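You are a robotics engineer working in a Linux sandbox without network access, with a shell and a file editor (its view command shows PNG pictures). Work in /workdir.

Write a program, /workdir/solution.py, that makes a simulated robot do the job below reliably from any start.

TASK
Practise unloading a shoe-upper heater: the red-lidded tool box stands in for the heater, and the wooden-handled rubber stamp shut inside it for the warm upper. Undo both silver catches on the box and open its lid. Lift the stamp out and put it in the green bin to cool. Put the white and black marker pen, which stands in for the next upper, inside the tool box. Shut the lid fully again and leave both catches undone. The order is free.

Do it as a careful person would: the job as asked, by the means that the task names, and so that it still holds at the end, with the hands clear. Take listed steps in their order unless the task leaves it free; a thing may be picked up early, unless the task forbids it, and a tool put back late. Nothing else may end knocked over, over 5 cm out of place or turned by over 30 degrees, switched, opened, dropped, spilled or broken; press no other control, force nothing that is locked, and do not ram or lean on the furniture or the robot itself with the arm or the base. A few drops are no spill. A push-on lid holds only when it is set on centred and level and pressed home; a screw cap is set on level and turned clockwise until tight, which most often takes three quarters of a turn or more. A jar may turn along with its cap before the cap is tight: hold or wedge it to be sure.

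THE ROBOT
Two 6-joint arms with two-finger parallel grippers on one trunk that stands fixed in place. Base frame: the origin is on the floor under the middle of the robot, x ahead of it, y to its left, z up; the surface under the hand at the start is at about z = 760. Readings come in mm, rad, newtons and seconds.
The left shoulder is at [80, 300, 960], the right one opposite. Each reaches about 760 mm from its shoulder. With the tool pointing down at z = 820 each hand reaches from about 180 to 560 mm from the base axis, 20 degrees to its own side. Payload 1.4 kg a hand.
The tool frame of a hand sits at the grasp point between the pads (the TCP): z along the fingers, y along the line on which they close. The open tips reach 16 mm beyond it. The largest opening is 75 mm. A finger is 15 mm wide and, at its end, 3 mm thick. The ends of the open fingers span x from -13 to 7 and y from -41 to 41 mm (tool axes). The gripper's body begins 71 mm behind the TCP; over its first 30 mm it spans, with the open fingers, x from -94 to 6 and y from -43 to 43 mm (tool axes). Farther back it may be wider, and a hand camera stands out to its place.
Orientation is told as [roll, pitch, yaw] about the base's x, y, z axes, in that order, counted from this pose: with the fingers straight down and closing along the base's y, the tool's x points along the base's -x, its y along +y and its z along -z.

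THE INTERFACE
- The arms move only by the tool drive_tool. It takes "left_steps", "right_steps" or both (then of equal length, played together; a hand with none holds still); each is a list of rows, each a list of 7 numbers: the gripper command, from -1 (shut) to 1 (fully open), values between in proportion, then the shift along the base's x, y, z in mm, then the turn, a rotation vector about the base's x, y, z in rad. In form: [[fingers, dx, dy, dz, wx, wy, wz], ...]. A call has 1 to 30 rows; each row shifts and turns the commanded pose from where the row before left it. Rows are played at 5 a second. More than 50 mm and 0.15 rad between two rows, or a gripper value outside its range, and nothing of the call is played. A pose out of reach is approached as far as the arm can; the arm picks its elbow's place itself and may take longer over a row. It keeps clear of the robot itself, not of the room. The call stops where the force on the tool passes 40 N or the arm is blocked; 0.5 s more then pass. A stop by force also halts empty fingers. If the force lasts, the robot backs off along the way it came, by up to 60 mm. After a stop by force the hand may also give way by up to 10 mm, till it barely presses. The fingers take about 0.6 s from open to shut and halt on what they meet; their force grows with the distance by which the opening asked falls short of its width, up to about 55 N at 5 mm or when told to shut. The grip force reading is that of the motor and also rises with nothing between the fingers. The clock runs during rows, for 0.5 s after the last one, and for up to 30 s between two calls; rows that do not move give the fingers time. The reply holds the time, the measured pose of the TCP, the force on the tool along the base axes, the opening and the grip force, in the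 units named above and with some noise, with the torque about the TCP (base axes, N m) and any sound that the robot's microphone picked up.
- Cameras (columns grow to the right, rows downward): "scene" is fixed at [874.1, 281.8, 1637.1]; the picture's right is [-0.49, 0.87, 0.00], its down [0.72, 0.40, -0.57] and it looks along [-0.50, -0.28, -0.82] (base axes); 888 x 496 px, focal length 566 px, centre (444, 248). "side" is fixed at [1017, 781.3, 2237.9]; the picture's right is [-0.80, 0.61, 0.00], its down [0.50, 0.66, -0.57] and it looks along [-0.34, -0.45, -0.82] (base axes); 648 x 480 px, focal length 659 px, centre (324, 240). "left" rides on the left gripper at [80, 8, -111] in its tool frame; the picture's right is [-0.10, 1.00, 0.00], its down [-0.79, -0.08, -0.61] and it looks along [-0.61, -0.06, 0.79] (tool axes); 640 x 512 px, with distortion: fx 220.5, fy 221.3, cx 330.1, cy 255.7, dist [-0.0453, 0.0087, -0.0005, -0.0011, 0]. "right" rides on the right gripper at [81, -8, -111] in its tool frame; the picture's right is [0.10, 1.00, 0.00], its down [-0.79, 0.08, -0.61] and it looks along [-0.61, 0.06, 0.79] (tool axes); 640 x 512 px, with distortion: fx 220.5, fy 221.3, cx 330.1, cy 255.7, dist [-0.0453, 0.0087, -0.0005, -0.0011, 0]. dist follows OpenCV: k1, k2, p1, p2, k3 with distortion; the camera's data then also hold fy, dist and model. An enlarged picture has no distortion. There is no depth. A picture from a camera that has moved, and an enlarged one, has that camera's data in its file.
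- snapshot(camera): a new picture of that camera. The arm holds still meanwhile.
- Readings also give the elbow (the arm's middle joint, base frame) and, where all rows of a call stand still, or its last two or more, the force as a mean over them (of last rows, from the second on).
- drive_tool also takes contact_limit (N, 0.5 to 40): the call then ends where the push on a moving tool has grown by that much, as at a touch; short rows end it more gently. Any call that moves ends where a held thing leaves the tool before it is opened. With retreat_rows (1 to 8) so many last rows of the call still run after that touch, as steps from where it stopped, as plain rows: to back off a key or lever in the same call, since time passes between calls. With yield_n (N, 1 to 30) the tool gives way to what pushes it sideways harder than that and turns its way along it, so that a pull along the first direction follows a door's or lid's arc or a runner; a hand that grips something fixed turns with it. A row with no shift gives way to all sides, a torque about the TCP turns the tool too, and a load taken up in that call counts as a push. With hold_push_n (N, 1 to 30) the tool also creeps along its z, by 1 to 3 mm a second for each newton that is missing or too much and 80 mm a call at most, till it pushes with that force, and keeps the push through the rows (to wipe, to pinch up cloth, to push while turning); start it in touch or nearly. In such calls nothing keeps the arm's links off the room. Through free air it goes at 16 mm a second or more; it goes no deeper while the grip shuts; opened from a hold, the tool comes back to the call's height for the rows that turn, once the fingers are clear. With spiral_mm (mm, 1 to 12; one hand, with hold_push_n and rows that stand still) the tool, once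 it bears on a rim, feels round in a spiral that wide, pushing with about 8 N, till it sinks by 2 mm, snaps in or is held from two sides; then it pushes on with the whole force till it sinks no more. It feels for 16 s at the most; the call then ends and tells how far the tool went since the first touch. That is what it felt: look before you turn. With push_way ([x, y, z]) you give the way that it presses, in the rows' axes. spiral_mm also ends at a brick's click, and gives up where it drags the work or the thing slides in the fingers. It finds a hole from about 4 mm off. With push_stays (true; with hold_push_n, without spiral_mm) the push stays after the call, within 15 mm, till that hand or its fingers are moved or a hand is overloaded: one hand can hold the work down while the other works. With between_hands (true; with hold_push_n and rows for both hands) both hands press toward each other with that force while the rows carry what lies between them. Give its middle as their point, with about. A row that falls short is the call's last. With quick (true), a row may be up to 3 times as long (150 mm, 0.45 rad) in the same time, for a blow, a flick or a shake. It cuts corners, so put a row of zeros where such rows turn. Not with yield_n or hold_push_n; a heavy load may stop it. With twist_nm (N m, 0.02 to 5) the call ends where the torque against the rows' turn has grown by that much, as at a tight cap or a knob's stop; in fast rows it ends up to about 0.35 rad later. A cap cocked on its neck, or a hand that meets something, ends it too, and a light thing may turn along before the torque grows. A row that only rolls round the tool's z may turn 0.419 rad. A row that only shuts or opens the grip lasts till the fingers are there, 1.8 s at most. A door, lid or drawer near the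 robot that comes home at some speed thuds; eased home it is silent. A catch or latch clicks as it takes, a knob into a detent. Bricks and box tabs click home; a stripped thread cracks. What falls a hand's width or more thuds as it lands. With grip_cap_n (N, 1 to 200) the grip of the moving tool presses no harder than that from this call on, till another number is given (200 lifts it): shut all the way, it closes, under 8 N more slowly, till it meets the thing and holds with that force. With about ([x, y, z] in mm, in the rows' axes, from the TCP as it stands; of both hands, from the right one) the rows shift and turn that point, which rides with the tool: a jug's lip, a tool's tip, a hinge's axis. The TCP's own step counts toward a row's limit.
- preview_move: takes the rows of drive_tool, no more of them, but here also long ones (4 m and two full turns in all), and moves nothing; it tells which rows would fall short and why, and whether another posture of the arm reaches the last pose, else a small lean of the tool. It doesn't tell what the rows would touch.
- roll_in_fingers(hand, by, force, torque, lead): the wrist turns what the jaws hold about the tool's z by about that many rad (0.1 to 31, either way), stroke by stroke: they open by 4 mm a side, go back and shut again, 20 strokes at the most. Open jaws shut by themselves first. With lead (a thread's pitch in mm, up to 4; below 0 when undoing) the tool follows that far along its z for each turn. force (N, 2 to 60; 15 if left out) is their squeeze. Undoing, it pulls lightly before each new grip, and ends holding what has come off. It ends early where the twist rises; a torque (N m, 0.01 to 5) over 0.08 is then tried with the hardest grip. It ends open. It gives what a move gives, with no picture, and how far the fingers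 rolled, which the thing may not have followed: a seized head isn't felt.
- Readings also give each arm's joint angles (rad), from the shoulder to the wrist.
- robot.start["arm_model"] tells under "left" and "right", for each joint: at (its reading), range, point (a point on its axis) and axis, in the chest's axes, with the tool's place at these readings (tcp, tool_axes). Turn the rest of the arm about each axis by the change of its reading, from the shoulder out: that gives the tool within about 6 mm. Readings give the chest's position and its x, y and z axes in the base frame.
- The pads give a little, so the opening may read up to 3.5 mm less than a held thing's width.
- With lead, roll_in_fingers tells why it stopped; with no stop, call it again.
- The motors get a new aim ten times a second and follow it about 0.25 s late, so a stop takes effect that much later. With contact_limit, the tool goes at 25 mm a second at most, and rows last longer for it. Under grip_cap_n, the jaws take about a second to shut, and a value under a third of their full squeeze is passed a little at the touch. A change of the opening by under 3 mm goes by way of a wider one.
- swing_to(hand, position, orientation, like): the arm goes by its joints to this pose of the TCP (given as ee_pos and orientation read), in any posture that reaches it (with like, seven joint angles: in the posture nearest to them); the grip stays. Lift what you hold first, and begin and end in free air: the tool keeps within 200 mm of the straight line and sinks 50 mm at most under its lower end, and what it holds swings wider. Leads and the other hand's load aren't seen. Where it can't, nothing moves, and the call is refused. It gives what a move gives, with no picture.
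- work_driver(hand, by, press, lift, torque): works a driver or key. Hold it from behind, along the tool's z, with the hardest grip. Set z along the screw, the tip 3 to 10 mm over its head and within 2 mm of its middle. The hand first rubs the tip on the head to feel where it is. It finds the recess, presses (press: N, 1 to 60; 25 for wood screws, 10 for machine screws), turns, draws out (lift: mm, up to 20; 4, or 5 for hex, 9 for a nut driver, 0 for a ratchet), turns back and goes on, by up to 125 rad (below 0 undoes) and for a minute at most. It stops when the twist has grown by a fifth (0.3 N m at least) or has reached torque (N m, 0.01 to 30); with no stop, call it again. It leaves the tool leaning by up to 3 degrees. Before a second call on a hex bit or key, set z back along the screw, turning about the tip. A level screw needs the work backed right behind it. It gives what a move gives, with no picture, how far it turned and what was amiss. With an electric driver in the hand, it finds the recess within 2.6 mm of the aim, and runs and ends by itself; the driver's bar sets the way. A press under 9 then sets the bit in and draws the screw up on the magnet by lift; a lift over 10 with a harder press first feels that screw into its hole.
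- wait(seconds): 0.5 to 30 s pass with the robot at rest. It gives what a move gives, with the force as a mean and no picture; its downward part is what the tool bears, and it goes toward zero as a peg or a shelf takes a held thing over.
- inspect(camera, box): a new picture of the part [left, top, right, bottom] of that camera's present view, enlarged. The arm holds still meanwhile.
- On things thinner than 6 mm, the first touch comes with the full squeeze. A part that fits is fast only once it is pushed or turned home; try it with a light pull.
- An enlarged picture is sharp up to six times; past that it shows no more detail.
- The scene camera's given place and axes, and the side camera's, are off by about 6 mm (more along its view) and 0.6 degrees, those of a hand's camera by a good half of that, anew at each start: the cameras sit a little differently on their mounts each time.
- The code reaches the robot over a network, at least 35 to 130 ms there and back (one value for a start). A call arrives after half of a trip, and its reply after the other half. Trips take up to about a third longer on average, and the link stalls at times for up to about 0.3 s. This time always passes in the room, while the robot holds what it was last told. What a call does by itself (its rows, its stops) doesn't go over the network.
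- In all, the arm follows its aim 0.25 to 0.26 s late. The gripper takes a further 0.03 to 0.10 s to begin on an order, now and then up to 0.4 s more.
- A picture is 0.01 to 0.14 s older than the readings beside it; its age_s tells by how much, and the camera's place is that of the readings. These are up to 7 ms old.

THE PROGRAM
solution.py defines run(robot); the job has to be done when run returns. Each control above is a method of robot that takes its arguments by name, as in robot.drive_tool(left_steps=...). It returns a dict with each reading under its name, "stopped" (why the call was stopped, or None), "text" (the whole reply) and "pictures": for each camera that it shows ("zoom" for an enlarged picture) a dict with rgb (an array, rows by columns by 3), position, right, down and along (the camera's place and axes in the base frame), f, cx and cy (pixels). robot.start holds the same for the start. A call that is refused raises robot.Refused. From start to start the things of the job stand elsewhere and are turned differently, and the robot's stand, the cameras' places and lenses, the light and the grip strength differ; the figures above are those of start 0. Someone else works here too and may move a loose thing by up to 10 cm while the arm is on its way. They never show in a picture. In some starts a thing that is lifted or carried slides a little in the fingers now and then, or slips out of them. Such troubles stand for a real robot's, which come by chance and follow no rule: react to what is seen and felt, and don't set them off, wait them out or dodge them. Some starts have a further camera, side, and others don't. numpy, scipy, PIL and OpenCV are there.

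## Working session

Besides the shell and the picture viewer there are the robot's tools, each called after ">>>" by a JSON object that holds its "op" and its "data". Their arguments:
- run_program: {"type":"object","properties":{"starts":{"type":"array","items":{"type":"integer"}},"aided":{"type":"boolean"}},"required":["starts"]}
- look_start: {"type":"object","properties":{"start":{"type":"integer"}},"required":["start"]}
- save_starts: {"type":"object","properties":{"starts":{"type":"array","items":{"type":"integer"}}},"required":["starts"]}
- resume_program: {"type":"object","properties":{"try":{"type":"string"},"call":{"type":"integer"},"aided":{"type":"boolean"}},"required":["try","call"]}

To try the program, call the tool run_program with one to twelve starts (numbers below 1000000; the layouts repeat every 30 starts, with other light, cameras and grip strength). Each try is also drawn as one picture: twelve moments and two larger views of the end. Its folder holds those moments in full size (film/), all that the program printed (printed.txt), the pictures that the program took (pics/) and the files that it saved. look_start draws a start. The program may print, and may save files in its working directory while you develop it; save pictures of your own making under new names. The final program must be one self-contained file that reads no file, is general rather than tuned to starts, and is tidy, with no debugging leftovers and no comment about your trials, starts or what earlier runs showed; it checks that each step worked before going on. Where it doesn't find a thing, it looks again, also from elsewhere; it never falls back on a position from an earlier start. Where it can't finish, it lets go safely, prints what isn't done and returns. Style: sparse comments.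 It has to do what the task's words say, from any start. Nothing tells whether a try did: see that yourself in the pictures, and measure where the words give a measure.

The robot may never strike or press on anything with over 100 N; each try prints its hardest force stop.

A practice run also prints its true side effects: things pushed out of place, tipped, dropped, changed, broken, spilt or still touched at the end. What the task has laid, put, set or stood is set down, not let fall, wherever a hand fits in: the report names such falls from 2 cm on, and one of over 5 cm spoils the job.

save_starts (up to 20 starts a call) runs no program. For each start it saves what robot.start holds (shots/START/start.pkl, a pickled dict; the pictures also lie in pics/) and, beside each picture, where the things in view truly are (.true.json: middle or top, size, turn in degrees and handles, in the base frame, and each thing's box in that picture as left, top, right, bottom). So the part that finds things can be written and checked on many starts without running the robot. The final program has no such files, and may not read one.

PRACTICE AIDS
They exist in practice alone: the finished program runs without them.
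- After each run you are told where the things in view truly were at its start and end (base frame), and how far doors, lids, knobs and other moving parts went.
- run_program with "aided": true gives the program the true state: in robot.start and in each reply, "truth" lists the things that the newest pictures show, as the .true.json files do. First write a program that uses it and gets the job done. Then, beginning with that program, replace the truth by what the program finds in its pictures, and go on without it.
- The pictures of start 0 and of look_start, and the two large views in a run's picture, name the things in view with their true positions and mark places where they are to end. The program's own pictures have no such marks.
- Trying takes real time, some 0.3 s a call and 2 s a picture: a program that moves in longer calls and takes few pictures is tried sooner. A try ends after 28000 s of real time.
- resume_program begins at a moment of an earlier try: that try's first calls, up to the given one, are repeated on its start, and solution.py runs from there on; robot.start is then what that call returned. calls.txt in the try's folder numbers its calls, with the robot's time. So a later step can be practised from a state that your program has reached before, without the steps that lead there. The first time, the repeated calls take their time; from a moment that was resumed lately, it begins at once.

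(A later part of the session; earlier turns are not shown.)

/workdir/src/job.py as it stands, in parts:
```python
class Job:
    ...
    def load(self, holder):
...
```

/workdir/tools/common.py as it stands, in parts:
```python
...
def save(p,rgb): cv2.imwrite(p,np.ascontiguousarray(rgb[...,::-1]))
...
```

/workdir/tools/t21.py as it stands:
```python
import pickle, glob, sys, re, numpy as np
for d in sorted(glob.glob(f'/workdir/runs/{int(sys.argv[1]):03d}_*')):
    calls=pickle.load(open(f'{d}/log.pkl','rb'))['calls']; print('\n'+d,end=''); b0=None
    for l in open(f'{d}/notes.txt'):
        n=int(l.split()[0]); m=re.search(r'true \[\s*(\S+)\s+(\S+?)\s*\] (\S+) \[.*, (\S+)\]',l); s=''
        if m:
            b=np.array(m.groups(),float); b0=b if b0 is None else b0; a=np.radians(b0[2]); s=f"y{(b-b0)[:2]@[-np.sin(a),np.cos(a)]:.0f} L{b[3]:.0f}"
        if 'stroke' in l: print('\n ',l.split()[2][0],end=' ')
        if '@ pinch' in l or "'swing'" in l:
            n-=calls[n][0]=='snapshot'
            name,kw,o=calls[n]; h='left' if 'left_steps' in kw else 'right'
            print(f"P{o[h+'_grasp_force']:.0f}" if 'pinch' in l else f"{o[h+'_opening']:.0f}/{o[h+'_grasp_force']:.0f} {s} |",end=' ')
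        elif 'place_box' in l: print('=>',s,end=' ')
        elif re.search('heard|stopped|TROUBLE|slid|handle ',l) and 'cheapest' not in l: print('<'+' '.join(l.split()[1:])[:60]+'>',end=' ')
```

>>> {"op": "run_program", "data": {"starts": [2030,63], "aided": true}}

```text
start 2030: the program ran to its end; ended at 412 s after 324 calls; force stops 0; side effects: stamp was dragged, not carried; picture: runs/055_start2030/film.png
truly, at the start (base frame, mm): left tool box catch middle [645.0, 291.0, 880.0], turned to 0.1 degrees (shut 0.0, open 80.0); right tool box catch middle [487.0, 133.0, 880.0], turned to 0.1 degrees (shut 0.0, open 80.0); tool box lid middle [646.0, 132.0, 927.0], turned to -0.0 degrees (shut 0.0, open 105.0); counting bin middle [394.0, -161.0, 795.0], turned 131.0 degrees; marker pen middle [600.0, -172.0, 769.0], turned -2.0 degrees; tool box middle [645.0, 133.0, 821.0], turned -135.0 degrees; ink pad middle [509.0, -297.0, 768.0], turned -135.0 degrees; paper packing slip middle [231.0, -139.0, 760.0], its own corners [[243.0, -49.0, 761.0], [142.0, -158.0, 760.0], [219.0, -229.0, 760.0], [320.0, -121.0, 761.0]], 100% lying open; battery fan speed dial middle [653.0, -398.0, 807.0], turned to 0.0 degrees (shut 0.0, open 120.0); battery fan middle [647.0, -468.0, 959.0], turned 175.0 degrees; battery fan vanes middle [650.0, -427.0, 1025.0], turned to 0.0 degrees (shut 0.0, open 180.0); reject bin middle [803.0, -343.0, 805.0], turned -135.0 degrees; rusty small nut middle [799.0, -368.0, 769.0], turned -90.0 degrees
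truly, at the end (base frame, mm): left tool box catch middle [623.0, 314.0, 854.0], turned to 80.0 degrees (shut 0.0, open 80.0); right tool box catch middle [455.0, 165.0, 854.0], turned to 80.0 degrees (shut 0.0, open 80.0); tool box lid middle [623.0, 145.0, 927.0], turned to -0.0 degrees (shut 0.0, open 105.0); counting bin middle [394.0, -161.0, 795.0], turned 131.0 degrees; marker pen middle [600.0, -172.0, 769.0], turned -2.0 degrees; tool box middle [622.0, 146.0, 821.0], turned -138.0 degrees; battery fan vanes middle [650.0, -427.0, 1025.0], turned to 0.0 degrees (shut 0.0, open 180.0); ink pad middle [509.0, -297.0, 768.0], turned -135.0 degrees; paper packing slip middle [231.0, -139.0, 760.0], its own corners [[243.0, -49.0, 761.0], [142.0, -158.0, 760.0], [219.0, -229.0, 760.0], [320.0, -121.0, 761.0]], 100% lying open; battery fan middle [647.0, -468.0, 959.0], turned 175.0 degrees; battery fan speed dial middle [653.0, -398.0, 807.0], turned to 0.0 degrees (shut 0.0, open 120.0)
truly, parts that move: left tool box catch turns from 0 (shut) to 80 (open) degrees: 0.1 at the start, 0 to 80 on the way, 80 at the end; right tool box catch turns from 0 (shut) to 80 (open) degrees: 0.1 at the start, 0 to 80 on the way, 80 at the end; tool box lid turns from 0 (shut) to 105 (open) degrees: -0 at the start, -0 to 105 on the way, -0 at the end; battery fan speed dial turns from 0 (shut) to 120 (open) degrees: 0 at the start, 0 to 0 on the way, 0 at the end; battery fan vanes turns from 0 (shut) to 180 (open) degrees: 0 at the start, 0 to 0 on the way, 0 at the end

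start 63: the program ran to its end; ended at 590 s after 468 calls; force stops 0; side effects: tool box was pushed out of place; stamp was dragged, not carried; picture: runs/055_start63/film.png
truly, at the start (base frame, mm): left tool box catch middle [574.0, 220.0, 880.0], turned to 0.1 degrees (shut 0.0, open 80.0); right tool box catch middle [416.0, 62.0, 880.0], turned to 0.1 degrees (shut 0.0, open 80.0); tool box lid middle [575.0, 62.0, 927.0], turned to -0.0 degrees (shut 0.0, open 105.0); counting bin middle [359.0, -156.0, 795.0], turned -126.0 degrees; marker pen middle [523.0, -242.0, 769.0], turned -1.0 degrees; tool box middle [575.0, 62.0, 821.0], turned -135.0 degrees; ink pad middle [438.0, -368.0, 768.0], turned -135.0 degrees; battery fan speed dial middle [582.0, -469.0, 807.0], turned to 0.0 degrees (shut 0.0, open 120.0); paper packing slip middle [161.0, -210.0, 760.0], its own corners [[173.0, -120.0, 761.0], [72.0, -228.0, 760.0], [148.0, -300.0, 760.0], [249.0, -192.0, 761.0]], 100% lying open; battery fan middle [576.0, -539.0, 959.0], turned 175.0 degrees; battery fan vanes middle [579.0, -497.0, 1025.0], turned to 0.0 degrees (shut 0.0, open 180.0); reject bin middle [732.0, -414.0, 805.0], turned -135.0 degrees; rusty small nut middle [728.0, -438.0, 769.0], turned -90.0 degrees; rusty lock nut middle [746.0, -400.0, 770.0], turned -115.0 degrees; small washer middle [788.0, -302.0, 765.0], turned -113.0 degrees; small washer middle [807.0, -292.0, 766.0], turned -105.0 degrees
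truly, at the end (base frame, mm): left tool box catch middle [519.0, 266.0, 854.0], turned to 80.0 degrees (shut 0.0, open 80.0); right tool box catch middle [358.0, 110.0, 854.0], turned to 80.0 degrees (shut 0.0, open 80.0); tool box lid middle [526.0, 98.0, 927.0], turned to -0.0 degrees (shut 0.0, open 105.0); rubber stamp middle [491.0, 62.0, 803.0], turned -136.0 degrees; counting bin middle [359.0, -156.0, 795.0], turned -126.0 degrees; marker pen middle [523.0, -242.0, 769.0], turned -1.0 degrees; tool box middle [526.0, 98.0, 821.0], turned -136.0 degrees; battery fan vanes middle [579.0, -497.0, 1025.0], turned to 0.0 degrees (shut 0.0, open 180.0); ink pad middle [438.0, -368.0, 768.0], turned -135.0 degrees; battery fan middle [576.0, -539.0, 959.0], turned 175.0 degrees; battery fan speed dial middle [582.0, -469.0, 807.0], turned to 0.0 degrees (shut 0.0, open 120.0); paper packing slip middle [161.0, -210.0, 760.0], its own corners [[173.0, -120.0, 761.0], [72.0, -228.0, 760.0], [148.0, -300.0, 760.0], [249.0, -192.0, 761.0]], 100% lying open
truly, parts that move: left tool box catch turns from 0 (shut) to 80 (open) degrees: 0.1 at the start, 0 to 80 on the way, 80 at the end; right tool box catch turns from 0 (shut) to 80 (open) degrees: 0.1 at the start, 0 to 80 on the way, 80 at the end; tool box lid turns from 0 (shut) to 105 (open) degrees: -0 at the start, -0 to 105 on the way, -0 at the end; battery fan speed dial turns from 0 (shut) to 120 (open) degrees: 0 at the start, 0 to 0 on the way, 0 at the end; battery fan vanes turns from 0 (shut) to 180 (open) degrees: 0 at the start, 0 to 0 on the way, 0 at the end
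```

```bash
cd /workdir && cp final_v2.py solution.py && python3 tools/t21.py 55
```

```text
/workdir/runs/055_start2030
  l P9 8/46 y-5 L70 | P11 12/13 y-5 L85 | 14/12 y-5 L94 | 16/14 y-5 L104 | => y-5 L105 
  l P33 5/23 y-4 L98 | 5/21 y-4 L92 | 4/21 y-4 L84 | P12 5/12 y-5 L73 | 8/14 y-5 L63 | 14/12 y-6 L56 | 16/15 y-10 L53 | => y-11 L23 <heard thud> => y-10 L-0 
  l P9 8/46 y-20 L72 | P10 12/12 y-20 L85 | 14/12 y-20 L94 | 16/13 y-20 L103 | => y-21 L105 
  l P25 4/24 y-20 L99 | 4/24 y-20 L92 | 4/24 y-20 L84 | P12 4/12 y-20 L73 | 8/14 y-20 L63 | 13/13 y-23 L57 | 16/14 y-25 L53 | => y-27 L23 <heard thud> => y-27 L-0 
  l => y-26 L-0 <TROUBLE the lid doesn't come up with the finger> 
  l => y-26 L-0 <TROUBLE the lid doesn't come up with the finger> 
/workdir/runs/055_start63
  l P8 9/6 y-3 L69 | 9/7 y-3 L77 | 9/9 y-3 L87 | 9/7 y-3 L97 | => y-4 L105 
  l P27 13/23 y-4 L99 | 12/25 y-4 L93 | 11/26 y-4 L85 | P11 10/7 y-4 L74 | 11/11 y-4 L63 | 14/13 y-4 L56 | 17/12 y-7 L52 | => y-8 L22 <heard thud> => y-8 L-0 
  l P8 9/9 y-20 L70 | 10/11 y-20 L78 | 10/13 y-20 L89 | 10/12 y-20 L99 | => y-20 L105 
  l P22 13/23 y-20 L99 | 12/23 y-20 L93 | 10/23 y-20 L85 | P12 10/9 y-20 L74 | 10/10 y-20 L63 | 14/13 y-24 L57 | 18/13 y-24 L53 | => y-30 L24 <heard thud> => y-30 L-0 
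  l P11 9/5 y-35 L70 | 9/11 y-35 L77 | 9/13 y-35 L87 | 9/11 y-35 L97 | => y-37 L105 
  l P26 11/24 y-37 L98 | 11/24 y-37 L92 | 11/25 y-37 L84 | P25 10/23 y-37 L73 | 11/26 y-37 L62 | 11/13 y-49 L60 | 16/12 y-49 L54 | => y-49 L24 <heard thud> => y-51 L-0 
  l P7 8/5 y-59 L70 | 8/11 y-59 L78 | 8/10 y-59 L87 | 8/7 y-59 L96 | => y-59 L105 
  l P26 11/25 y-59 L99 | 11/26 y-59 L93 | 11/25 y-59 L85 | P25 10/25 y-59 L74 | 11/27 y-59 L64 | 13/12 y-59 L57 | 17/12 y-59 L52 | => y-60 L22 => y-60 L-0 
```

```bash
cd /workdir && grep -n -A14 "stroke left" runs/055_start2030/notes.txt | cut -c1-220 | head -90; grep -n "box_is_aside" -A4 src/scene.py
```

```text
42:79 stroke left [  0. -90.   0.  10.  88.]
43-84    fit n=77 share=0.73 surprise=1 d=[ 0.8 -1.5 -0.2] [ 0.4 -0.2  0.   0. ] 
44-84 come_to_box 2 True
45-87    fit n=36 share=0.77 surprise=0 d=[-0.4 -0.1  0.4] [ 0.1  0.  -0.   0. ] 
46-88    settle 1 0.9
47-93 @ ('lift', 4) tip [  -1.7 -101.3  136.9] depth 0 a 3.6 lag [-11.6 -41.1] 75.1 box [645.6 129.5] -135.1 true [648. 130.] -135.0 [80.0, 75.8, 3.0]
48-95 @ ('lift', 10) tip [ -0.6 -97.6 162. ] depth 0 a 10.6 lag [ -3.6 -20.2] 75.0 box [645.6 129.5] -135.1 true [648. 130.] -135.0 [80.0, 75.9, 10.2]
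49-97 @ ('lift', 20) tip [  0.4 -90.1 189.6] depth 0 a 18.5 lag [ -2.1 -18.4] 75.0 box [645.6 129.5] -135.1 true [648. 130.] -135.0 [80.0, 76.0, 18.1]
50-99 @ ('carry', 32, 14) tip [ -1.1 -56.9 230.5] depth 14 a 31.0 lag [ -2.8 -28.6] 75.0 box [645.6 129.5] -135.1 true [648. 130.] -135.0 [80.0, 76.1, 30.4]
51-101 @ ('carry', 44, np.int64(20)) tip [ -0.4 -23.3 269.2] depth 19 a 44.3 lag [ -2.4 -15. ] 57.8 box [645.6 129.5] -135.1 true [647. 130.] -135.0 [80.0, 76.6, 43.9]
52-103 @ ('carry', 54, np.int64(21)) tip [  1.    4.8 290.4] depth 25 a 52.4 lag [ -0.8 -20.1] 40.2 box [645.6 129.5] -135.1 true [645. 132.] -135.0 [80.0, 76.8, 51.7]
53-105 @ ('carry', 62, np.int64(27)) tip [  0.1  36.5 307.2] depth 39 a 58.6 lag [  1.1 -17.3] 23.7 box [645.6 129.5] -135.1 true [643. 133.] -135.0 [80.0, 77.0, 55.8]
54-107 @ pinch tip [  0.6  37.1 309.7] depth 34 a 60.4 lag [  2.1 -17.6] 17.8 box [645.6 129.5] -135.1 true [640.4 135.3] -136.0 [80.0, 77.1, 57.3]
55-109 @ ('swing', 72, np.float64(39.0)) tip [ -0.2  79.1 328.5] depth 27 a 75.0 lag [-2.7 -1.6] 7.6 box [645.6 129.5] -135.1 true [642. 133.] -135.0 [80.0, 77.5, 70.0]
56-112 @ pinch tip [ -2.8  80.  328.7] depth 31 a 74.2 lag [-2.1  0.1] 11.1 box [645.6 129.5] -135.1 true [642. 133.] -135.0 [80.0, 77.6, 77.1]
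--
66:127 stroke left [155. -90.   0.   0.  80.]
67-130    fit n=36 share=0.80 surprise=2 d=[-0.3 -3.1 -0.9] [ 0.1 -0.1  0.1  0. ] 
68-134    settle 3 1.1
69-137 @ pinch tip [154.  185.7 314.1] depth 0 a 112.8 lag [-2.  -3.2] 7.2 box [641.4 132. ] -135.0 true [642. 133.] -135.0 [80.0, 78.6, 104.8]
70-139 @ ('swing', 100, 23) tip [151.  162.2 323.6] depth 59 a 89.4 lag [  1.1 -11.4] 5.4 box [641.4 132. ] -135.0 true [643. 133.] -135.0 [80.0, 78.6, 98.0]
71-141 @ ('swing', 94, 23) tip [152.7 142.2 327.6] depth 52 a 85.7 lag [ 2.5 -7.6] 4.7 box [641.4 132. ] -135.0 true [643. 133.] -135.0 [80.0, 78.7, 92.2]
72-143 @ ('swing', 86, 23) tip [151.7 112.9 330.7] depth 37 a 81.7 lag [ 1.8 -4. ] 4.2 box [641.4 132. ] -135.0 true [643. 133.] -135.0 [80.0, 78.8, 84.2]
73-145 @ pinch tip [152.  113.  330.6] depth 37 a 81.7 lag [ 1.9 -4.1] 4.2 box [641.4 132. ] -135.0 true [643. 133.] -135.0 [80.0, 78.9, 84.2]
74-147 @ ('swing', 75, 23) tip [154.2  74.2 328.2] depth 23 a 74.8 lag [ 2.1 -1.5] 4.6 box [641.4 132. ] -135.0 true [642. 133.] -135.0 [80.0, 79.0, 73.4]
75-149 @ ('swing', 64, 23) tip [154.7  38.4 315.3] depth 24 a 64.0 lag [ 3.2 -1.1] 8.4 box [641.4 132. ] -135.0 true [642. 133.] -135.0 [80.0, 79.1, 63.1]
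76-151 @ ('swing', 56, 23) tip [154.9  13.3 300.6] depth 22 a 56.6 lag [2.5 0. ] 13.8 box [641.4 132. ] -135.0 true [641. 134.] -135.0 [80.0, 79.2, 56.0]
77-153 @ ('swing', 50, 23) tip [156.3  -3.1 293.1] depth 14 a 53.7 lag [3.1 1.5] 15.8 box [641.4 132. ] -135.0 true [637.4 135.3] -136.0 [80.0, 79.4, 53.2]
78-156 @ loose tip [156.1  -0.6 276.7] depth 41 a 44.9 lag [  1.9 -10.1] 75.1 box [641.4 132. ] -135.0 true [636.4 135.3] -136.0 [80.0, 79.7, 46.9]
79-158 @ ('carry', 30, np.int64(41)) tip [153.  -32.4 224.4] depth 39 a 31.8 lag [ -2.1 -27.6] 75.1 box [641.4 132. ] -135.0 true [636.4 135.3] -136.0 [80.0, 79.8, 32.3]
80-160 @ ('carry', 22, np.int64(39)) tip [154.3 -50.3 188.7] depth 39 a 24.3 lag [ -7.7 -16.6] 75.1 box [641.4 132. ] -135.0 true [635.4 135.3] -136.0 [80.0, 79.9, 25.3]
--
98:181 stroke left [  0. -90.   0.   0.  88.]
99-186    fit n=82 share=0.79 surprise=1 d=[1.4 0.7 3.9] [0.2 0.2 0.  0. ] wide
100-186 come_to_box 5 True
101-189    fit n=44 share=0.92 surprise=1 d=[-1.   0.6 -0.4] [ 0. -0.  0. -0.] 
102-189    settle 0 1.2
103-194 @ ('lift', 4) tip [  -0.7 -101.1  137.5] depth 0 a 3.7 lag [-12.2 -39.2] 75.1 box [635.6 134.9] -136.2 true [637.4 135.3] -136.0 [80.0, 80.0, 3.3]
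104-196 @ ('lift', 10) tip [ -0.5 -98.1 160. ] depth 0 a 10.0 lag [ -4. -21.] 75.1 box [635.6 134.9] -136.2 true [637.4 135.3] -136.0 [80.0, 80.0, 9.8]
105-198 @ ('lift', 20) tip [  1.1 -90.3 187.9] depth 0 a 18.0 lag [ -3.9 -19.4] 75.1 box [635.6 134.9] -136.2 true [637.4 135.3] -136.0 [80.0, 80.0, 18.0]
106-200 @ ('carry', 32, 14) tip [ -1.1 -56.4 230.5] depth 15 a 30.9 lag [ -2.6 -27.7] 75.1 box [635.6 134.9] -136.2 true [637.4 135.3] -136.0 [80.0, 80.0, 30.5]
107-202 @ ('carry', 44, np.int64(20)) tip [  0.3 -23.3 267.6] depth 20 a 43.8 lag [ -2.5 -15.8] 58.5 box [635.6 134.9] -136.2 true [636.4 136.3] -136.0 [80.0, 80.0, 43.5]
108-204 @ ('carry', 54, np.int64(22)) tip [ -0.2   5.6 291.9] depth 24 a 53.1 lag [ -1.1 -18.3] 39.9 box [635.6 134.9] -136.2 true [634.4 137.3] -136.0 [80.0, 80.0, 52.4]
109-206 @ ('carry', 62, np.int64(26)) tip [  0.6  34.7 306.3] depth 38 a 58.3 lag [ -0.1 -17. ] 24.7 box [635.6 134.9] -136.2 true [633.4 138.3] -136.0 [80.0, 80.0, 57.0]
110-208 @ pinch tip [  0.4  34.6 310. ] depth 30 a 60.9 lag [  0.5 -17.1] 17.1 box [635.6 134.9] -136.2 true [630.7 141.5] -137.0 [80.0, 80.0, 58.0]
111-210 @ ('swing', 72, np.float64(38.0)) tip [  1.1  78.5 329.5] depth 19 a 77.1 lag [-2.6 -0.3] 7.8 box [635.6 134.9] -136.2 true [628.7 141.5] -137.0 [80.0, 80.0, 71.5]
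112-213 @ pinch tip [  1.9  80.2 329.3] depth 28 a 75.1 lag [-1.3  1.1] 11.4 box [635.6 134.9] -136.2 true [628.7 141.5] -137.0 [80.0, 80.0, 77.4]
--
122:228 stroke left [155. -90.   0.   0.  72.]
123-231    fit n=52 share=0.91 surprise=2 d=[-0.5 -1.1 -1.7] [ 0.1 -0.4 -0.  -0. ] 
124-232    settle 0 2.4
125-235 @ pinch tip [155.3 187.2 314.1] depth 42 a 101.5 lag [-2.8 -1. ] 4.1 box [627.6 140. ] -136.6 true [629.7 141.5] -137.0 [80.0, 80.0, 105.0]
126-237 @ ('swing', 100, 23) tip [151.6 164.4 322. ] depth 40 a 95.4 lag [ 3.7 -8. ] 4.1 box [627.6 140. ] -136.6 true [629.7 141.5] -137.0 [80.0, 80.0, 98.6]
127-239 @ ('swing', 94, 23) tip [152.6 143.5 327.1] depth 39 a 89.7 lag [ 3.9 -5.6] 4.1 box [627.6 140. ] -136.6 true [629.7 141.5] -137.0 [80.0, 80.0, 92.5]
128-241 @ ('swing', 86, 23) tip [152.5 114.3 329.9] depth 42 a 80.7 lag [ 3.3 -4.1] 4.1 box [627.6 140. ] -136.6 true [629.7 141.5] -137.0 [80.0, 80.0, 84.3]
129-243 @ pinch tip [152.5 114.3 329.9] depth 42 a 80.7 lag [ 3.3 -4.1] 4.1 box [627.6 140. ] -136.6 true [629.7 141.5] -137.0 [80.0, 80.0, 84.3]
130-245 @ ('swing', 75, 23) tip [154.   74.8 327.5] depth 29 a 73.3 lag [ 2.8 -1.9] 4.5 box [627.6 140. ] -136.6 true [629.7 141.5] -137.0 [80.0, 80.0, 73.4]
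131-247 @ ('swing', 64, 23) tip [155.1  38.8 315. ] depth 26 a 63.5 lag [ 3.6 -1.2] 8.4 box [627.6 140. ] -136.6 true [628.7 141.5] -137.0 [80.0, 80.0, 63.2]
132-249 @ ('swing', 56, 23) tip [155.   13.9 302.5] depth 20 a 57.5 lag [2.9 1.5] 12.9 box [627.6 140. ] -136.6 true [625.7 142.5] -137.0 [80.0, 80.0, 56.8]
133-251 @ ('swing', 50, 23) tip [156.3  -3.4 292.5] depth 15 a 53.3 lag [2.7 2. ] 16.4 box [627.6 140. ] -136.6 true [624.1 143.8] -138.0 [80.0, 80.0, 52.6]
134-254 @ loose tip [155.7  -0.6 274.2] depth 44 a 43.8 lag [  2.3 -11.4] 75.1 box [627.6 140. ] -136.6 true [622.1 143.8] -138.0 [80.0, 80.0, 46.1]
135-256 @ ('carry', 30, np.int64(44)) tip [152.6 -28.6 224.8] depth 43 a 32.1 lag [ -1.6 -25.6] 75.1 box [627.6 140. ] -136.6 true [622.1 143.8] -138.0 [80.0, 80.0, 32.8]
136-258 @ ('carry', 22, np.int64(43)) tip [153.  -48.2 184.7] depth 43 a 23.7 lag [ -8.7 -17.8] 75.1 box [627.6 140. ] -136.6 true [622.1 143.8] -138.0 [80.0, 80.0, 24.8]
--
154:279 stroke left [  0. -90.   0.   0.  80.]
155-284    fit n=82 share=0.80 surprise=0 d=[2.1 0.4 3.2] [ 0.1  0.2 -0.  -0. ] wide
156-284 come_to_box 4 True
157-287    fit n=40 share=0.83 surprise=0 d=[-0.2  0.6 -0.3] [ 0.1 -0.   0.  -0. ] 
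158-288    settle 1 1.3
159-293 @ ('lift', 4) tip [   1.5 -101.7  122.2] depth 0 a -0.5 lag [-14.2 -52.5] 75.1 box [620.3 143.7] -138.1 true [623.1 143.8] -138.0 [80.0, 80.0, -0.0]
160-295 @ ('lift', 10) tip [   7.1 -104.6  131.1] depth 0 a 1.9 lag [-10.  -48.4] 75.1 box [620.3 143.7] -138.1 true [623.1 143.8] -138.0 [80.0, 80.0, 1.2]
161-301 read_lid [0.96, 0.07]
162-301    fit n=159 share=0.81 surprise=0 d=[ 2.6 -0.4  0.3] [-0.  -0.1 -0.1  0. ] 
163-301    fit n=187 share=0.86 surprise=0 d=[-0.1 -0.1 -0. ] [-0.  0.  0.  0.] 
164-301    fit n=54 share=0.83 surprise=1 d=[ 0.7 -0.6  0.5] [ 0.1 -0.1  0.1 -0. ] 
165-301 place_box [3, 3, 0.012] box [621.2 143.2] -138.2 true [623.1 143.8] -138.0 [80.0, 80.0, -0.0]
166-301 TROUBLE the lid doesn't come up with the finger
167-301    cheapest the lid is out of reach [1.6, 2.1, 2.6, 3.4, inf, inf, inf, inf]
168:301 stroke left [  0. -90.   0.   0.  80.]
169-307    fit n=76 share=0.73 surprise=1 d=[-0.  -0.7 -1.4] [ 0.   0.  -0.1 -0. ] 
170-307 come_to_box 3 True
171-310    fit n=40 share=0.85 surprise=1 d=[-1.3  0.3 -0.2] [-0.  0. -0. -0.] 
172-311    settle 1 1.5
173-316 @ ('lift', 4) tip [   0.8 -102.2  123.3] depth 0 a -0.2 lag [-13.9 -51.2] 75.1 box [621.2 143.2] -138.2 true [623.1 143.8] -138.0 [80.0, 80.0, -0.0]
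174-318 @ ('lift', 10) tip [   4.3 -106.9  130.9] depth 0 a 1.9 lag [-10.8 -48.3] 75.1 box [621.2 143.2] -138.2 true [623.1 143.8] -138.0 [80.0, 80.0, 1.5]
175-324 read_lid [0.96, 0.06]
176-324    fit n=158 share=0.81 surprise=0 d=[ 1.7 -0.3  0.3] [-0.  -0.1 -0.1  0. ] 
177-324    fit n=187 share=0.86 surprise=0 d=[ 0.1 -0.1 -0. ] [-0. -0. -0.  0.] 
178-324    fit n=55 share=0.83 surprise=1 d=[ 0.2 -0.6  0.5] [ 0.1 -0.   0.   0. ] 
179-324 place_box [3, 3, 0.012] box [621.9 142.9] -138.3 true [623.1 143.8] -138.0 [80.0, 80.0, -0.0]
37:    def box_is_aside(self):
38-        shift, angle = gap_between(self.box, self.home)
39-        return shift > 28 or angle > 0.2
40-
41-    def stamp_is_in_bin(self):
--
56:        if lid and self.box_is_aside and not self.lid_is_open:
57-            blocks += box_blocks(self.home, lid)
58-        for shape in (PEN, STAMP, INK_PAD):
59-            T, balls = self.where[shape], shape.balls
60-            if T is not None:
```

```bash
cd /workdir && cat src/boxmodel.py | head -90; cat notes.txt | head -60; sed -n 1,140p src/dbg.py
```

```text
# The tool box's frame: on the bench under its middle, x to its right, y to its hinge.
TABLE_Z = 760.0
BOX_HALF = np.array([200.0, 104.0])
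RIM_Z, LID_TOP = 123.3, 180.0
HINGE = np.array([0.0, 106.0, 124.0])
LID_OPEN = np.radians(105)
HANDLE = np.array([0.0, 0.0, 193.0])
CATCH_X = (-112.0, 112.0)
LID_EDGE, BODY_EDGE, PAD_EDGE, HAND_EDGE = range(4)
EDGE_WEIGHT = np.array([1.0, 0.4, 1.0, 1.0])


def lid_pose(angle):
    R = turn([-angle, 0, 0])
    return pose(R, HINGE - R @ HINGE)


def rounded_outline(half, radius, counts, z):
    arcs = []
    for k, corner in enumerate([(1, 1), (-1, 1), (-1, -1), (1, -1)]):
        a = (k + np.linspace(0, 1, 6)) * np.pi / 2
        arcs.append(np.c_[np.cos(a), np.sin(a)] * radius + (np.asarray(half) - radius) * corner)
    ring = np.vstack([np.vstack([arcs[k], np.linspace(arcs[k][-1], arcs[(k + 1) % 4][0], counts[k % 2])[1:-1]])
                      for k in range(4)])
    return np.c_[ring, np.full(len(ring), z)]


def shell(profile):
    return np.array([rounded_outline(BOX_HALF - inset, max(15.4 - inset, 2), (40, 20), z) for inset, z in profile])


LID_SHELL = shell([(2.3 * t, RIM_Z + t * (LID_TOP - 14 - RIM_Z)) for t in np.arange(6) / 6]
                  + [(16.3 - 14 * np.cos(a), LID_TOP - 14 + 14 * np.sin(a)) for a in np.linspace(0, np.pi / 2, 6)])
BODY_SHELL = shell([(8.1 * (1 - t), RIM_Z * t - 1) for t in np.linspace(0, 1, 13)])
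LID_PADS = [rounded_outline([41.1, 65.5], 8, (7, 11), 178.9) + [x, 0, 0] for x in (-139.8, 139.8)]


def outline_of(mesh, eye, underside):
    """Segments along which the visible side of a shell ends."""
    ahead = np.roll(mesh, -1, 1)
    normal = np.cross(ahead[:-1] - mesh[:-1], mesh[1:] - mesh[:-1])
    seen = (normal * (eye - mesh[:-1])).sum(-1) > 0
    n = mesh.shape[1]
    capped = np.vstack([np.full(n, underside and eye[2] < mesh[0, 0, 2]), seen, np.full(n, eye[2] > mesh[-1, 0, 2])])
    i, j = np.nonzero(capped[1:] != capped[:-1])
    flip = capped[i + 1, j][:, None]
    a, b = np.where(flip, mesh[i, j], ahead[i, j]), np.where(flip, ahead[i, j], mesh[i, j])
    i, j = np.nonzero(seen != np.roll(seen, 1, 1))
    flip = seen[i, j][:, None]
    return (np.vstack([a, np.where(flip, mesh[i + 1, j], mesh[i, j])]),
            np.vstack([b, np.where(flip, mesh[i, j], mesh[i + 1, j])]))


def crosses(eye, points, low, high, beyond=1.0):
    """Whether the lines of sight to points pass through an upright block."""
    way = points - eye
    way = np.where(np.abs(way) < 1e-6, 1e-6, way)
    t0, t1 = (np.asarray(low) - eye) / way, (np.asarray(high) - eye) / way
    enter, leave = np.minimum(t0, t1).max(-1), np.maximum(t0, t1).min(-1)
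    return (enter < leave) & (leave > 0) & (enter < beyond)


def box_edges(eye, angle):
    """The box's edges that show from eye, as segments with the inside on their left."""
    L = lid_pose(angle)
    lid_eye = apply(inverse(L), eye)
    handle = [-90, -15, 180], [90, 15, 215]
    a, b = outline_of(LID_SHELL, lid_eye, angle > 0.05)
    keep = ~crosses(lid_eye, a, *handle, 9) & ~crosses(lid_eye, a, [-45, -116, 121], [45, -104.5, 137], 9)
    parts = [(apply(L, a[keep]), apply(L, b[keep]), LID_EDGE)]
    if lid_eye[2] > LID_TOP + 40:
        for pad in LID_PADS:
            keep = ~crosses(lid_eye, pad, *handle)
            parts.append((apply(L, pad[keep]), apply(L, np.roll(pad, -1, 0)[keep]), PAD_EDGE))
    a, b = outline_of(BODY_SHELL, eye, False)
    keep = ~crosses(lid_eye, apply(inverse(L), (a + b) / 2), [-203, -107, 121], [203, 107, 180])
    parts.append((a[keep], b[keep], BODY_EDGE))
    a, b = (np.vstack([part[k] for part in parts]) for k in (0, 1))
    kind = np.concatenate([np.full(len(part[0]), part[2]) for part in parts])
    middle = (a + b) / 2
    keep = (np.linalg.norm(b - a, axis=1) > 5) & ~crosses(eye, middle, [-186, -90, 3], [186, 90, 100])
    keep &= ~crosses(eye, middle, [-193, -101, 100], [193, 101, 121], 0.95)
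    for x in CATCH_X:
        keep &= ~crosses(eye, middle, [x - 25, -132, 90], [x + 25, -104.5, 148], 9)
        for y in (-101, 101):
            keep &= ~crosses(eye, middle, [1.3 * x - 25, y - 7, -3], [1.3 * x + 25, y + 7, 110], 1.05)
    return a[keep], b[keep], kind[keep]


def match_edges(view, a, b, kind, reach):
import pickle, time
np.set_printoptions(precision=1, suppress=True, linewidth=170)
DBG = dict(views=[], calls=[], truth={}, out=open('notes.txt', 'w'), n=0)
def note(*a, level=1, view=None, camera=None, rig=None, cand=None):
    if view is not None:
        DBG['views'].append(dict(n=DBG['n'], camera=camera, T=view.T.copy(), box=rig.belief.box, lid=rig.belief.lid, fitted=getattr(view,'fitted',None),
            q={h: rig.joints(h) for h in SIDE}, op={h: rig.opening(h) for h in SIDE}, load={h: bulk_of(rig.held[h]) for h in SIDE}))
        return
    print(DBG['n'], *a, file=DBG['out'], flush=True)
    if level < 1: print(*a)
class Recorder:
    def __init__(s, robot):
        s.r = robot; s.start = robot.start; s.Refused = robot.Refused; s.keep('start', {}, robot.start)
    def keep(s, name, kw, o):
        for t in o.get('truth', []): DBG['truth'][t['name']] = t
        c = {k: v for k, v in o.items() if k != 'pictures'}
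        c['pictures'] = {k: {a: b for a, b in p.items() if a != 'rgb'} for k, p in o.get('pictures', {}).items()}
        DBG['calls'].append((name, kw, c))
        if o.get('heard'): note('heard', o['heard'])
        if o.get('stopped'): note('stopped', o['stopped'])
    def __getattr__(s, name):
        def f(**kw):
            job, drops = DBG.get('job'), DBG.get('drops')
            if name == 'drive_tool' and job and drops:
                h = 'left' if 'left_steps' in kw else 'right'; rows = kw[h + '_steps']; held = job.rig.held[h]
                if held and held.shape.name == drops[0][0] and len(rows) >= 7:
                    drops[0][1] -= 1
                    if drops[0][1] < 0:
                        k = int(len(rows) * drops.pop(0)[2]); note('TEST DROP', held.shape.name, k, len(rows))
                        for part in (rows[:k] + [[0.4] + [0] * 6] * 2, [[-1] + [0] * 6] * 4):
                            o = s.r.drive_tool(**{h + '_steps': part}); DBG['n'] += 1; s.keep(name, {h + '_steps': part}, o)
                        return dict(o, stopped='test: the held thing left the tool')
            o = getattr(s.r, name)(**kw); DBG['n'] += 1; s.keep(name, kw, o); return o
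        return f
def dump():
    pickle.dump({k: DBG[k] for k in ('views', 'calls')}, open('log.pkl', 'wb'))
TN = {'marker pen': 'marker pen', 'stamp': 'rubber stamp', 'green bin': 'counting bin', 'ink pad': 'ink pad'}
def off(scene, shape):
    T = scene.where[shape]; t = DBG['truth'].get(TN[shape.name])
    if T is None: return None
    s = f"{apply(inverse(scene.box), T[:3, 3])} up {T[2,2]:.1f}"
    if t: s += f" err {T[:3, 3] - t['centre']} yaw {(np.degrees(np.arctan2(T[1, 0], T[0, 0])) - t['yaw'] + 90) % 180 - 90:.0f}"
    return s
def truth(scene):
    T = DBG['truth']; b = scene.box
    s = f"box {b[:2, 3]} {np.degrees(np.arctan2(b[1, 0], b[0, 0])):.1f}"
    if 'tool box lid' in T and 'tool box' in T:
        a = np.radians(T['tool box']['yaw']); p = np.array(T['tool box lid']['pivot'])[:2] - 106 * np.array([-np.sin(a), np.cos(a)])
        s += f" true {p} {T['tool box']['yaw']} " + str([T[n]['now'] for n in ['left tool box catch', 'right tool box catch', 'tool box lid'] if n in T])
    return s
def note_lid(st, tag):
    rig, h = st.rig, st.hand
    if DBG.get('lidpics'): rig.robot.snapshot(camera='scene')
    T = inverse(st.scene.box) @ rig.tool(h); tip = apply(T, [0, -np.sign(T[2, 1]) * rig.opening(h) / 2, 16]); e = tip - st.depth() * T[:3, 2] - HINGE
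    note('@', tag, 'tip', tip, 'depth', st.depth(), f'a {np.degrees(np.arctan2(e[2], -e[1])):.1f}', 'lag', (rig.lag(h) @ st.scene.box[:3, :3])[1:], rig.opening(h), truth(st.scene) if DBG.get('lidpics') else '')
BYSHAPE = ('where', 'lost_at', 'least_match')
class Done(BaseException): pass
def skipped(task):
    if DBG.get('resume') not in (None, task): return True
    DBG['resume'] = None
def checkpoint(job, task):
    DBG['job'] = job; DBG['task'] = task; checkpoint0(job); DBG['steps'] -= 1
    if DBG['steps'] < 0: raise Done
def checkpoint0(job):
    rig, sc = job.rig, job.scene; r = rig.robot
    st = dict(n=DBG['n'], task=DBG['task'], job={k: v for k, v in job.__dict__.items() if k not in ('rig', 'scene')},
              scene={k: v for k, v in sc.__dict__.items() if k not in ('rig', 'belief', 'bench_views') + BYSHAPE}, byshape={k: {s.name: T for s, T in getattr(sc, k).items()} for k in BYSHAPE},
              rig={k: v for k, v in rig.__dict__.items() if k not in ('belief', 'robot', 'held', 'now')}, now={k: v for k, v in rig.now.items() if k != 'pictures'},
              held={h: v and (v.shape.name, *v[1:]) for h, v in rig.held.items()}, belief=rig.belief.__dict__)
    pickle.dump(st, open(f"{DBG['n']}.ckpt", 'wb')); note('== checkpoint')
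    if getattr(sc, 'bench_views', None) and not DBG.get('bv'): DBG['bv'] = 1; pickle.dump([v.__dict__ for v in sc.bench_views], open('bv.pkl', 'wb'))
def restore(robot, folder, n):
    import os
    st = pickle.load(open(f'/workdir/runs/{folder}/{n}.ckpt', 'rb')); S = {s.name: s for s in (PEN, STAMP, BIN)}
    r = Recorder(robot); r.start = dict(st['now'], pictures={c: None for c in st['rig']['fixed_cameras']}); job = Job(r); DBG['n'] = n
    job.__dict__.update(st['job']); job.scene.__dict__.update(st['scene']); job.rig.__dict__.update(st['rig']); job.rig.belief.__dict__.update(st['belief'])
    for a, d in st['byshape'].items(): setattr(job.scene, a, {S[k]: T for k, T in d.items()})
    DBG['resume'] = st['task']; job.rig.held = {h: v and Held(S[v[0]], *v[1:]) for h, v in st['held'].items()}
    if os.path.exists(f'/workdir/runs/{folder}/bv.pkl'):
        for d in pickle.load(open(f'/workdir/runs/{folder}/bv.pkl', 'rb')):
            v = View.__new__(View); v.__dict__.update(d); job.scene.bench_views.append(v)
    return job
```

```bash
cd /workdir && python3 - <<'E'
import pickle, numpy as np
np.set_printoptions(precision=1,suppress=True,linewidth=200)
calls=pickle.load(open('runs/055_start2030/log.pkl','rb'))['calls']
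for rng,(bx,by,a) in (((86,96),(648,130,-135)),((187,197),(637.4,135.3,-136)),((286,298),(623.1,143.8,-138)),((309,320),(623.1,143.8,-138))):
    a=np.radians(a); R=np.array([[np.cos(a),np.sin(a),0],[-np.sin(a),np.cos(a),0],[0,0,1]])
    for n in range(*rng):
        name,kw,o=calls[n]
        if 'left_ee_pos' in o:
            print(n,name,len(kw.get('left_steps',[])),R@(np.array(o['left_ee_pos'])-[bx,by,760]),np.degrees(o['left_orientation']),R@o['left_wrist_force'],np.degrees(np.delete(o['left_joint angles'],2)))
    print()
E
ls runs/055_start2030/pics | tr '\n' ' '
```

```text
86 wait 0 [   5.9 -136.1  165.4] [  74.2    2.1 -137.5] [ 1.4 -1.7  1.8] [  -1.5   24.2  133.1  -44.2   44.  -109.2]
88 drive_tool 1 [   4.2 -134.8  167.1] [  74.8    2.5 -137.8] [ 2.8 -1.   1.7] [  -1.7   24.6  132.7  -44.9   43.4 -109.3]
89 drive_tool 7 [   3.7 -115.2  169.6] [  74.9    2.6 -137.5] [ 1.5 -2.6  0.7] [   0.6   26.4  129.4  -44.4   45.8 -107.9]
90 drive_tool 1 [   4.2 -113.7  169.8] [  74.6    2.3 -137.6] [ 2.5 -6.2  0.1] [   0.8   26.3  129.   -43.6   46.  -107.8]
91 drive_tool 7 [   2.3 -102.2  176.8] [  65.     2.5 -137.6] [ 1.4 -3.5 -3.2] [   3.    22.3  120.6  -20.3   51.4 -114.5]
92 drive_tool 2 [   2.1 -103.   192.1] [  65.8    2.2 -137.5] [ 0.7 -1.1 -6.6] [   2.8   20.3  120.   -18.5   51.  -113.8]
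94 drive_tool 6 [   6.1 -114.8  215.8] [  82.4    3.1 -137.5] [-1.3  1.   2.6] [   0.3   23.   130.8  -52.8   43.8 -101.1]

187 drive_tool 7 [   1.8 -136.7  168.3] [  74.5    2.7 -138.8] [ 1.9 -3.5  1.8] [  -3.8   23.   134.   -42.8   40.7 -111.6]
188 wait 0 [   1.7 -136.7  168.4] [  74.5    2.7 -138.8] [ 1.  -1.8  2.1] [  -3.8   23.   134.   -42.8   40.7 -111.6]
190 drive_tool 7 [   1.4 -116.2  170.4] [  74.5    2.7 -139. ] [ 3. -4.  2.] [  -1.4   24.9  130.5  -42.3   42.7 -110.2]
191 drive_tool 1 [   2.3 -113.7  171.3] [  74.5    2.7 -139.2] [ 3.1 -4.3  2.6] [  -1.1   24.9  130.1  -42.    42.9 -110.1]
192 drive_tool 7 [   1.3 -103.2  178.8] [  65.1    2.5 -139.3] [-1.6 -0.5 -4.9] [   1.2   20.7  122.   -18.5   48.5 -117. ]
193 drive_tool 2 [   0.8 -103.1  193.1] [  65.6    2.1 -139. ] [ 1.1 -1.  -6.2] [   1.1   18.8  121.1  -16.5   48.3 -116.1]
195 drive_tool 6 [   3.3 -115.8  214.2] [  81.9    3.1 -139. ] [ 0.8 -1.6  0.9] [  -1.8   21.9  131.9  -51.2   40.4 -102.8]

286 wait 0 [   4.2 -138.7  165.1] [  74.1    2.1 -140.8] [-0.4 -0.9  1.9] [  -6.8   21.6  135.6  -39.6   36.2 -115. ]
288 drive_tool 1 [   3.3 -136.8  166.5] [  74.5    2.8 -140.9] [ 2.2 -2.3  1.6] [  -6.6   21.9  135.4  -40.4   36.3 -115.1]
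289 drive_tool 7 [   3.  -116.4  167.7] [  74.5    2.8 -141.1] [ 1.2 -3.   0.5] [  -3.9   23.7  132.4  -40.8   38.6 -113.2]
290 drive_tool 1 [   3.9 -114.4  168.1] [  74.5    2.3 -141.1] [ 4.  -5.4  1.5] [  -3.6   23.8  132.1  -40.6   38.8 -112.6]
291 drive_tool 7 [   0.5 -106.2  167.5] [  67.7    1.6 -140.3] [-1.4 -2.5 -2.7] [  -1.9   21.3  126.7  -24.7   43.6 -117.2]
292 drive_tool 6 [   2.1 -106.2  177.8] [  67.2    0.9 -140.1] [ 0.8 -1.3 -4.7] [  -1.6   19.2  125.9  -21.1   44.  -116.8]
294 drive_tool 8 [   8.4 -123.   183.6] [  81.3   -0.7 -140.2] [-1.6  1.5  0.3] [  -4.7   24.3  136.6  -56.    35.9 -101.5]
296 drive_tool 7 [   7.9 -162.9  167.6] [  73.7   -2.  -140.5] [-0.4  1.4 -5.6] [ -10.1   17.4  138.   -34.2   32.8 -114.8]
297 drive_tool 3 [   7.9 -163.4  167.2] [  73.6   -2.2 -140.5] [-0.1  1.7 -3. ] [ -10.1   17.4  138.   -33.9   32.8 -114.9]

309 wait 0 [   5.1 -138.7  164.2] [  74.2    2.1 -141.1] [ 0.5 -1.2  1.4] [  -6.8   21.7  135.7  -39.9   36.  -115.1]
311 drive_tool 1 [   4.2 -136.9  166.9] [  74.5    2.6 -141.1] [ 2.1 -3.1  1.6] [  -6.6   21.7  135.4  -40.2   36.  -115. ]
312 drive_tool 7 [   2.8 -115.3  169.7] [  74.6    2.7 -140.9] [ 3.2 -3.   2.3] [  -3.8   23.6  132.3  -40.9   38.8 -112.7]
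313 drive_tool 1 [   3.5 -113.5  170.6] [  74.6    2.9 -141. ] [ 1.5 -3.7 -0.8] [  -3.5   23.5  132.   -40.5   38.9 -112.9]
314 drive_tool 7 [   0.9 -105.7  170. ] [  67.8    2.3 -140.2] [ 2.6 -4.2 -1.4] [  -1.7   20.9  126.9  -24.8   44.  -117.5]
315 drive_tool 6 [   2.6 -106.2  179.7] [  68.     1.5 -139.9] [-0.7 -0.  -4.8] [  -1.5   19.1  126.7  -23.    44.  -116.4]
317 drive_tool 8 [   7.4 -123.   185.1] [  81.3   -0.5 -140.2] [-0.9  1.6 -0.4] [  -4.9   24.2  136.5  -55.7   35.8 -101.7]
319 drive_tool 7 [   6.6 -163.8  169.3] [  73.9   -1.7 -140.2] [-2.3  2.7 -3.3] [ -10.3   17.3  138.1  -34.7   32.8 -114.7]

000_left.json 000_left.png 000_right.json 000_right.png 000_scene.json 000_scene.png 000_side.json 000_side.png 003_scene.json 003_scene.png 004_side.json 004_side.png 005_scene.json 005_scene.png 006_side.json 006_side.png 008_left.json 008_left.png 010_right.json 010_right.png 015_right.json 015_right.png 020_right.json 020_right.png 026_left.json 026_left.png 030_left.json 030_left.png 031_scene.json 031_scene.png 032_side.json 032_side.png 035_scene.json 035_scene.png 036_side.json 036_side.png 038_left.json 038_left.png 043_left.json 043_left.png 063_left.json 063_left.png 067_scene.json 067_scene.png 068_side.json 068_side.png 070_left.json 070_left.png 075_left.json 075_left.png 096_left.json 096_left.png 100_scene.json 100_scene.png 101_side.json 101_side.png 103_left.json 103_left.png 106_left.json 106_left.png 113_scene.json 113_scene.png 115_scene.json 115_scene.png 117_scene.json 117_scene.png 119_scene.json 119_scene.png 121_scene.json 121_scene.png 123_scene.json 123_scene.png 125_scene.json 125_scene.png 127_scene.json 127_scene.png 129_scene.json 129_scene.png 132_scene.json 132_scene.png 134_scene.json 134_scene.png 136_scene.json 136_scene.png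 138_scene.json 138_scene.png 145_scene.json 145_scene.png 146_side.json 146_side.png 148_left.json 148_left.png 151_left.json 151_left.png 159_scene.json 159_scene.png 161_scene.json 161_scene.png 163_scene.json 163_scene.png 165_scene.json 165_scene.png 167_scene.json 167_scene.png 169_scene.json 169_scene.png 171_scene.json 171_scene.png 173_scene.json 173_scene.png 175_scene.json 175_scene.png 178_scene.json 178_scene.png 180_scene.json 180_scene.png 182_scene.json 182_scene.png 184_scene.json 184_scene.png 185_scene.json 185_scene.png 187_left.json 187_left.png 189_scene.json 189_scene.png 191_scene.json 191_scene.png 193_scene.json 193_scene.png 195_scene.json 195_scene.png 197_scene.json 197_scene.png 200_scene.json 200_scene.png 201_side.json 201_side.png 203_left.json 203_left.png 205_scene.json 205_scene.png 206_side.json 206_side.png 208_left.json 208_left.png 211_left.json 211_left.png 216_scene.json 216_scene.png 218_scene.json 218_scene.png 220_scene.json 220_scene.png 222_scene.json 222_scene.png 224_scene.json 224_scene.png 226_scene.json 226_scene.png 228_scene.json 228_scene.png 230_scene.json 230_scene.png 232_scene.json 232_scene.png 235_scene.json 235_scene.png 237_scene.json 237_scene.png 239_scene.json 239_scene.png 241_scene.json 241_scene.png 247_scene.json 247_scene.png 248_side.json 248_side.png 250_left.json 250_left.png 253_left.json 253_left.png 257_scene.json 257_scene.png 259_scene.json 259_scene.png 261_scene.json 261_scene.png 263_scene.json 263_scene.png 265_scene.json 265_scene.png 267_scene.json 267_scene.png 269_scene.json 269_scene.png 271_scene.json 271_scene.png 273_scene.json 273_scene.png 276_scene.json 276_scene.png 278_scene.json 278_scene.png 280_scene.json 280_scene.png 282_scene.json 282_scene.png 283_scene.json 283_scene.png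 285_left.json 285_left.png 287_scene.json 287_scene.png 289_scene.json 289_scene.png 291_scene.json 291_scene.png 293_scene.json 293_scene.png 295_scene.json 295_scene.png 298_scene.json 298_scene.png 299_side.json 299_side.png 301_left.json 301_left.png 303_scene.json 303_scene.png 304_side.json 304_side.png 306_left.json 306_left.png 309_left.json 309_left.png 315_scene.json 315_scene.png 317_scene.json 317_scene.png 320_scene.json 320_scene.png 321_side.json 321_side.png 323_left.json 323_left.png 326_scene.json 326_scene.png 327_side.json 327_side.png 329_left.json 329_left.png 332_left.json 332_left.png 338_scene.json 338_scene.png 340_scene.json 340_scene.png 343_scene.json 343_scene.png 344_side.json 344_side.png 346_left.json 346_left.png 
```

```bash
cd /workdir && python3 - <<'E'
from PIL import Image
d='runs/055_start2030/pics/'
ims=[Image.open(d+n).convert('RGB') for n in ('309_left.png','211_left.png')]
o=Image.new('RGB',(1600,640))
for i,m in enumerate(ims): o.paste(m.crop((120,90,520,410)).resize((800,640),Image.LANCZOS),(800*i,0))
o.save('v/a.png')
E
grep -h "('lift', 4)" runs/0[34]*/notes.txt | sed -E 's/.*tip \[ *(\S+) +(\S+) +([0-9.]+) *\].*lag \[ *(\S+) +([-0-9.]+) *\].*/\3/' | sort -n | tr '\n' ' '; echo; grep -l "doesn't come up\|past the lid's lip" runs/*/notes.txt runs/*/printed.txt
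```

```text
127.8 128.1 128.3 128.3 128.5 128.8 132.3 133.1 133.2 133.3 133.4 133.8 133.9 134.2 134.2 134.2 134.3 134.6 134.6 134.7 135. 135.1 135.2 135.3 135.6 135.8 135.9 136. 136.1 136.1 136.4 136.4 136.4 136.5 136.5 136.7 136.7 136.7 136.8 136.8 136.9 137. 137. 137.1 137.1 137.3 137.3 137.3 137.4 137.6 137.6 137.6 137.7 137.7 137.8 137.8 137.8 137.9 138.1 138.4 138.4 138.5 138.5 138.6 138.7 138.9 138.9 139.1 139.1 139.1 139.3 139.3 139.4 139.4 139.6 139.8 140.3 140.4 140.6 140.9 141.1 142.1 142.8 145.5 169.2 169.3 169.6 170.5 170.6 171. 173.1 173.2 173.4 173.9 208.7 
runs/023_start1/notes.txt
runs/023_start5/notes.txt
runs/033_start6/notes.txt
runs/035_start24/notes.txt
runs/036_start24/notes.txt
runs/039_start34/notes.txt
runs/040_start24/notes.txt
runs/040_start54/notes.txt
runs/041_start54/notes.txt
runs/055_start2030/notes.txt
runs/023_start1/printed.txt
runs/023_start5/printed.txt
runs/033_start6/printed.txt
runs/035_start24/printed.txt
runs/036_start24/printed.txt
runs/039_start34/printed.txt
runs/040_start24/printed.txt
runs/040_start54/printed.txt
runs/041_start54/printed.txt
```

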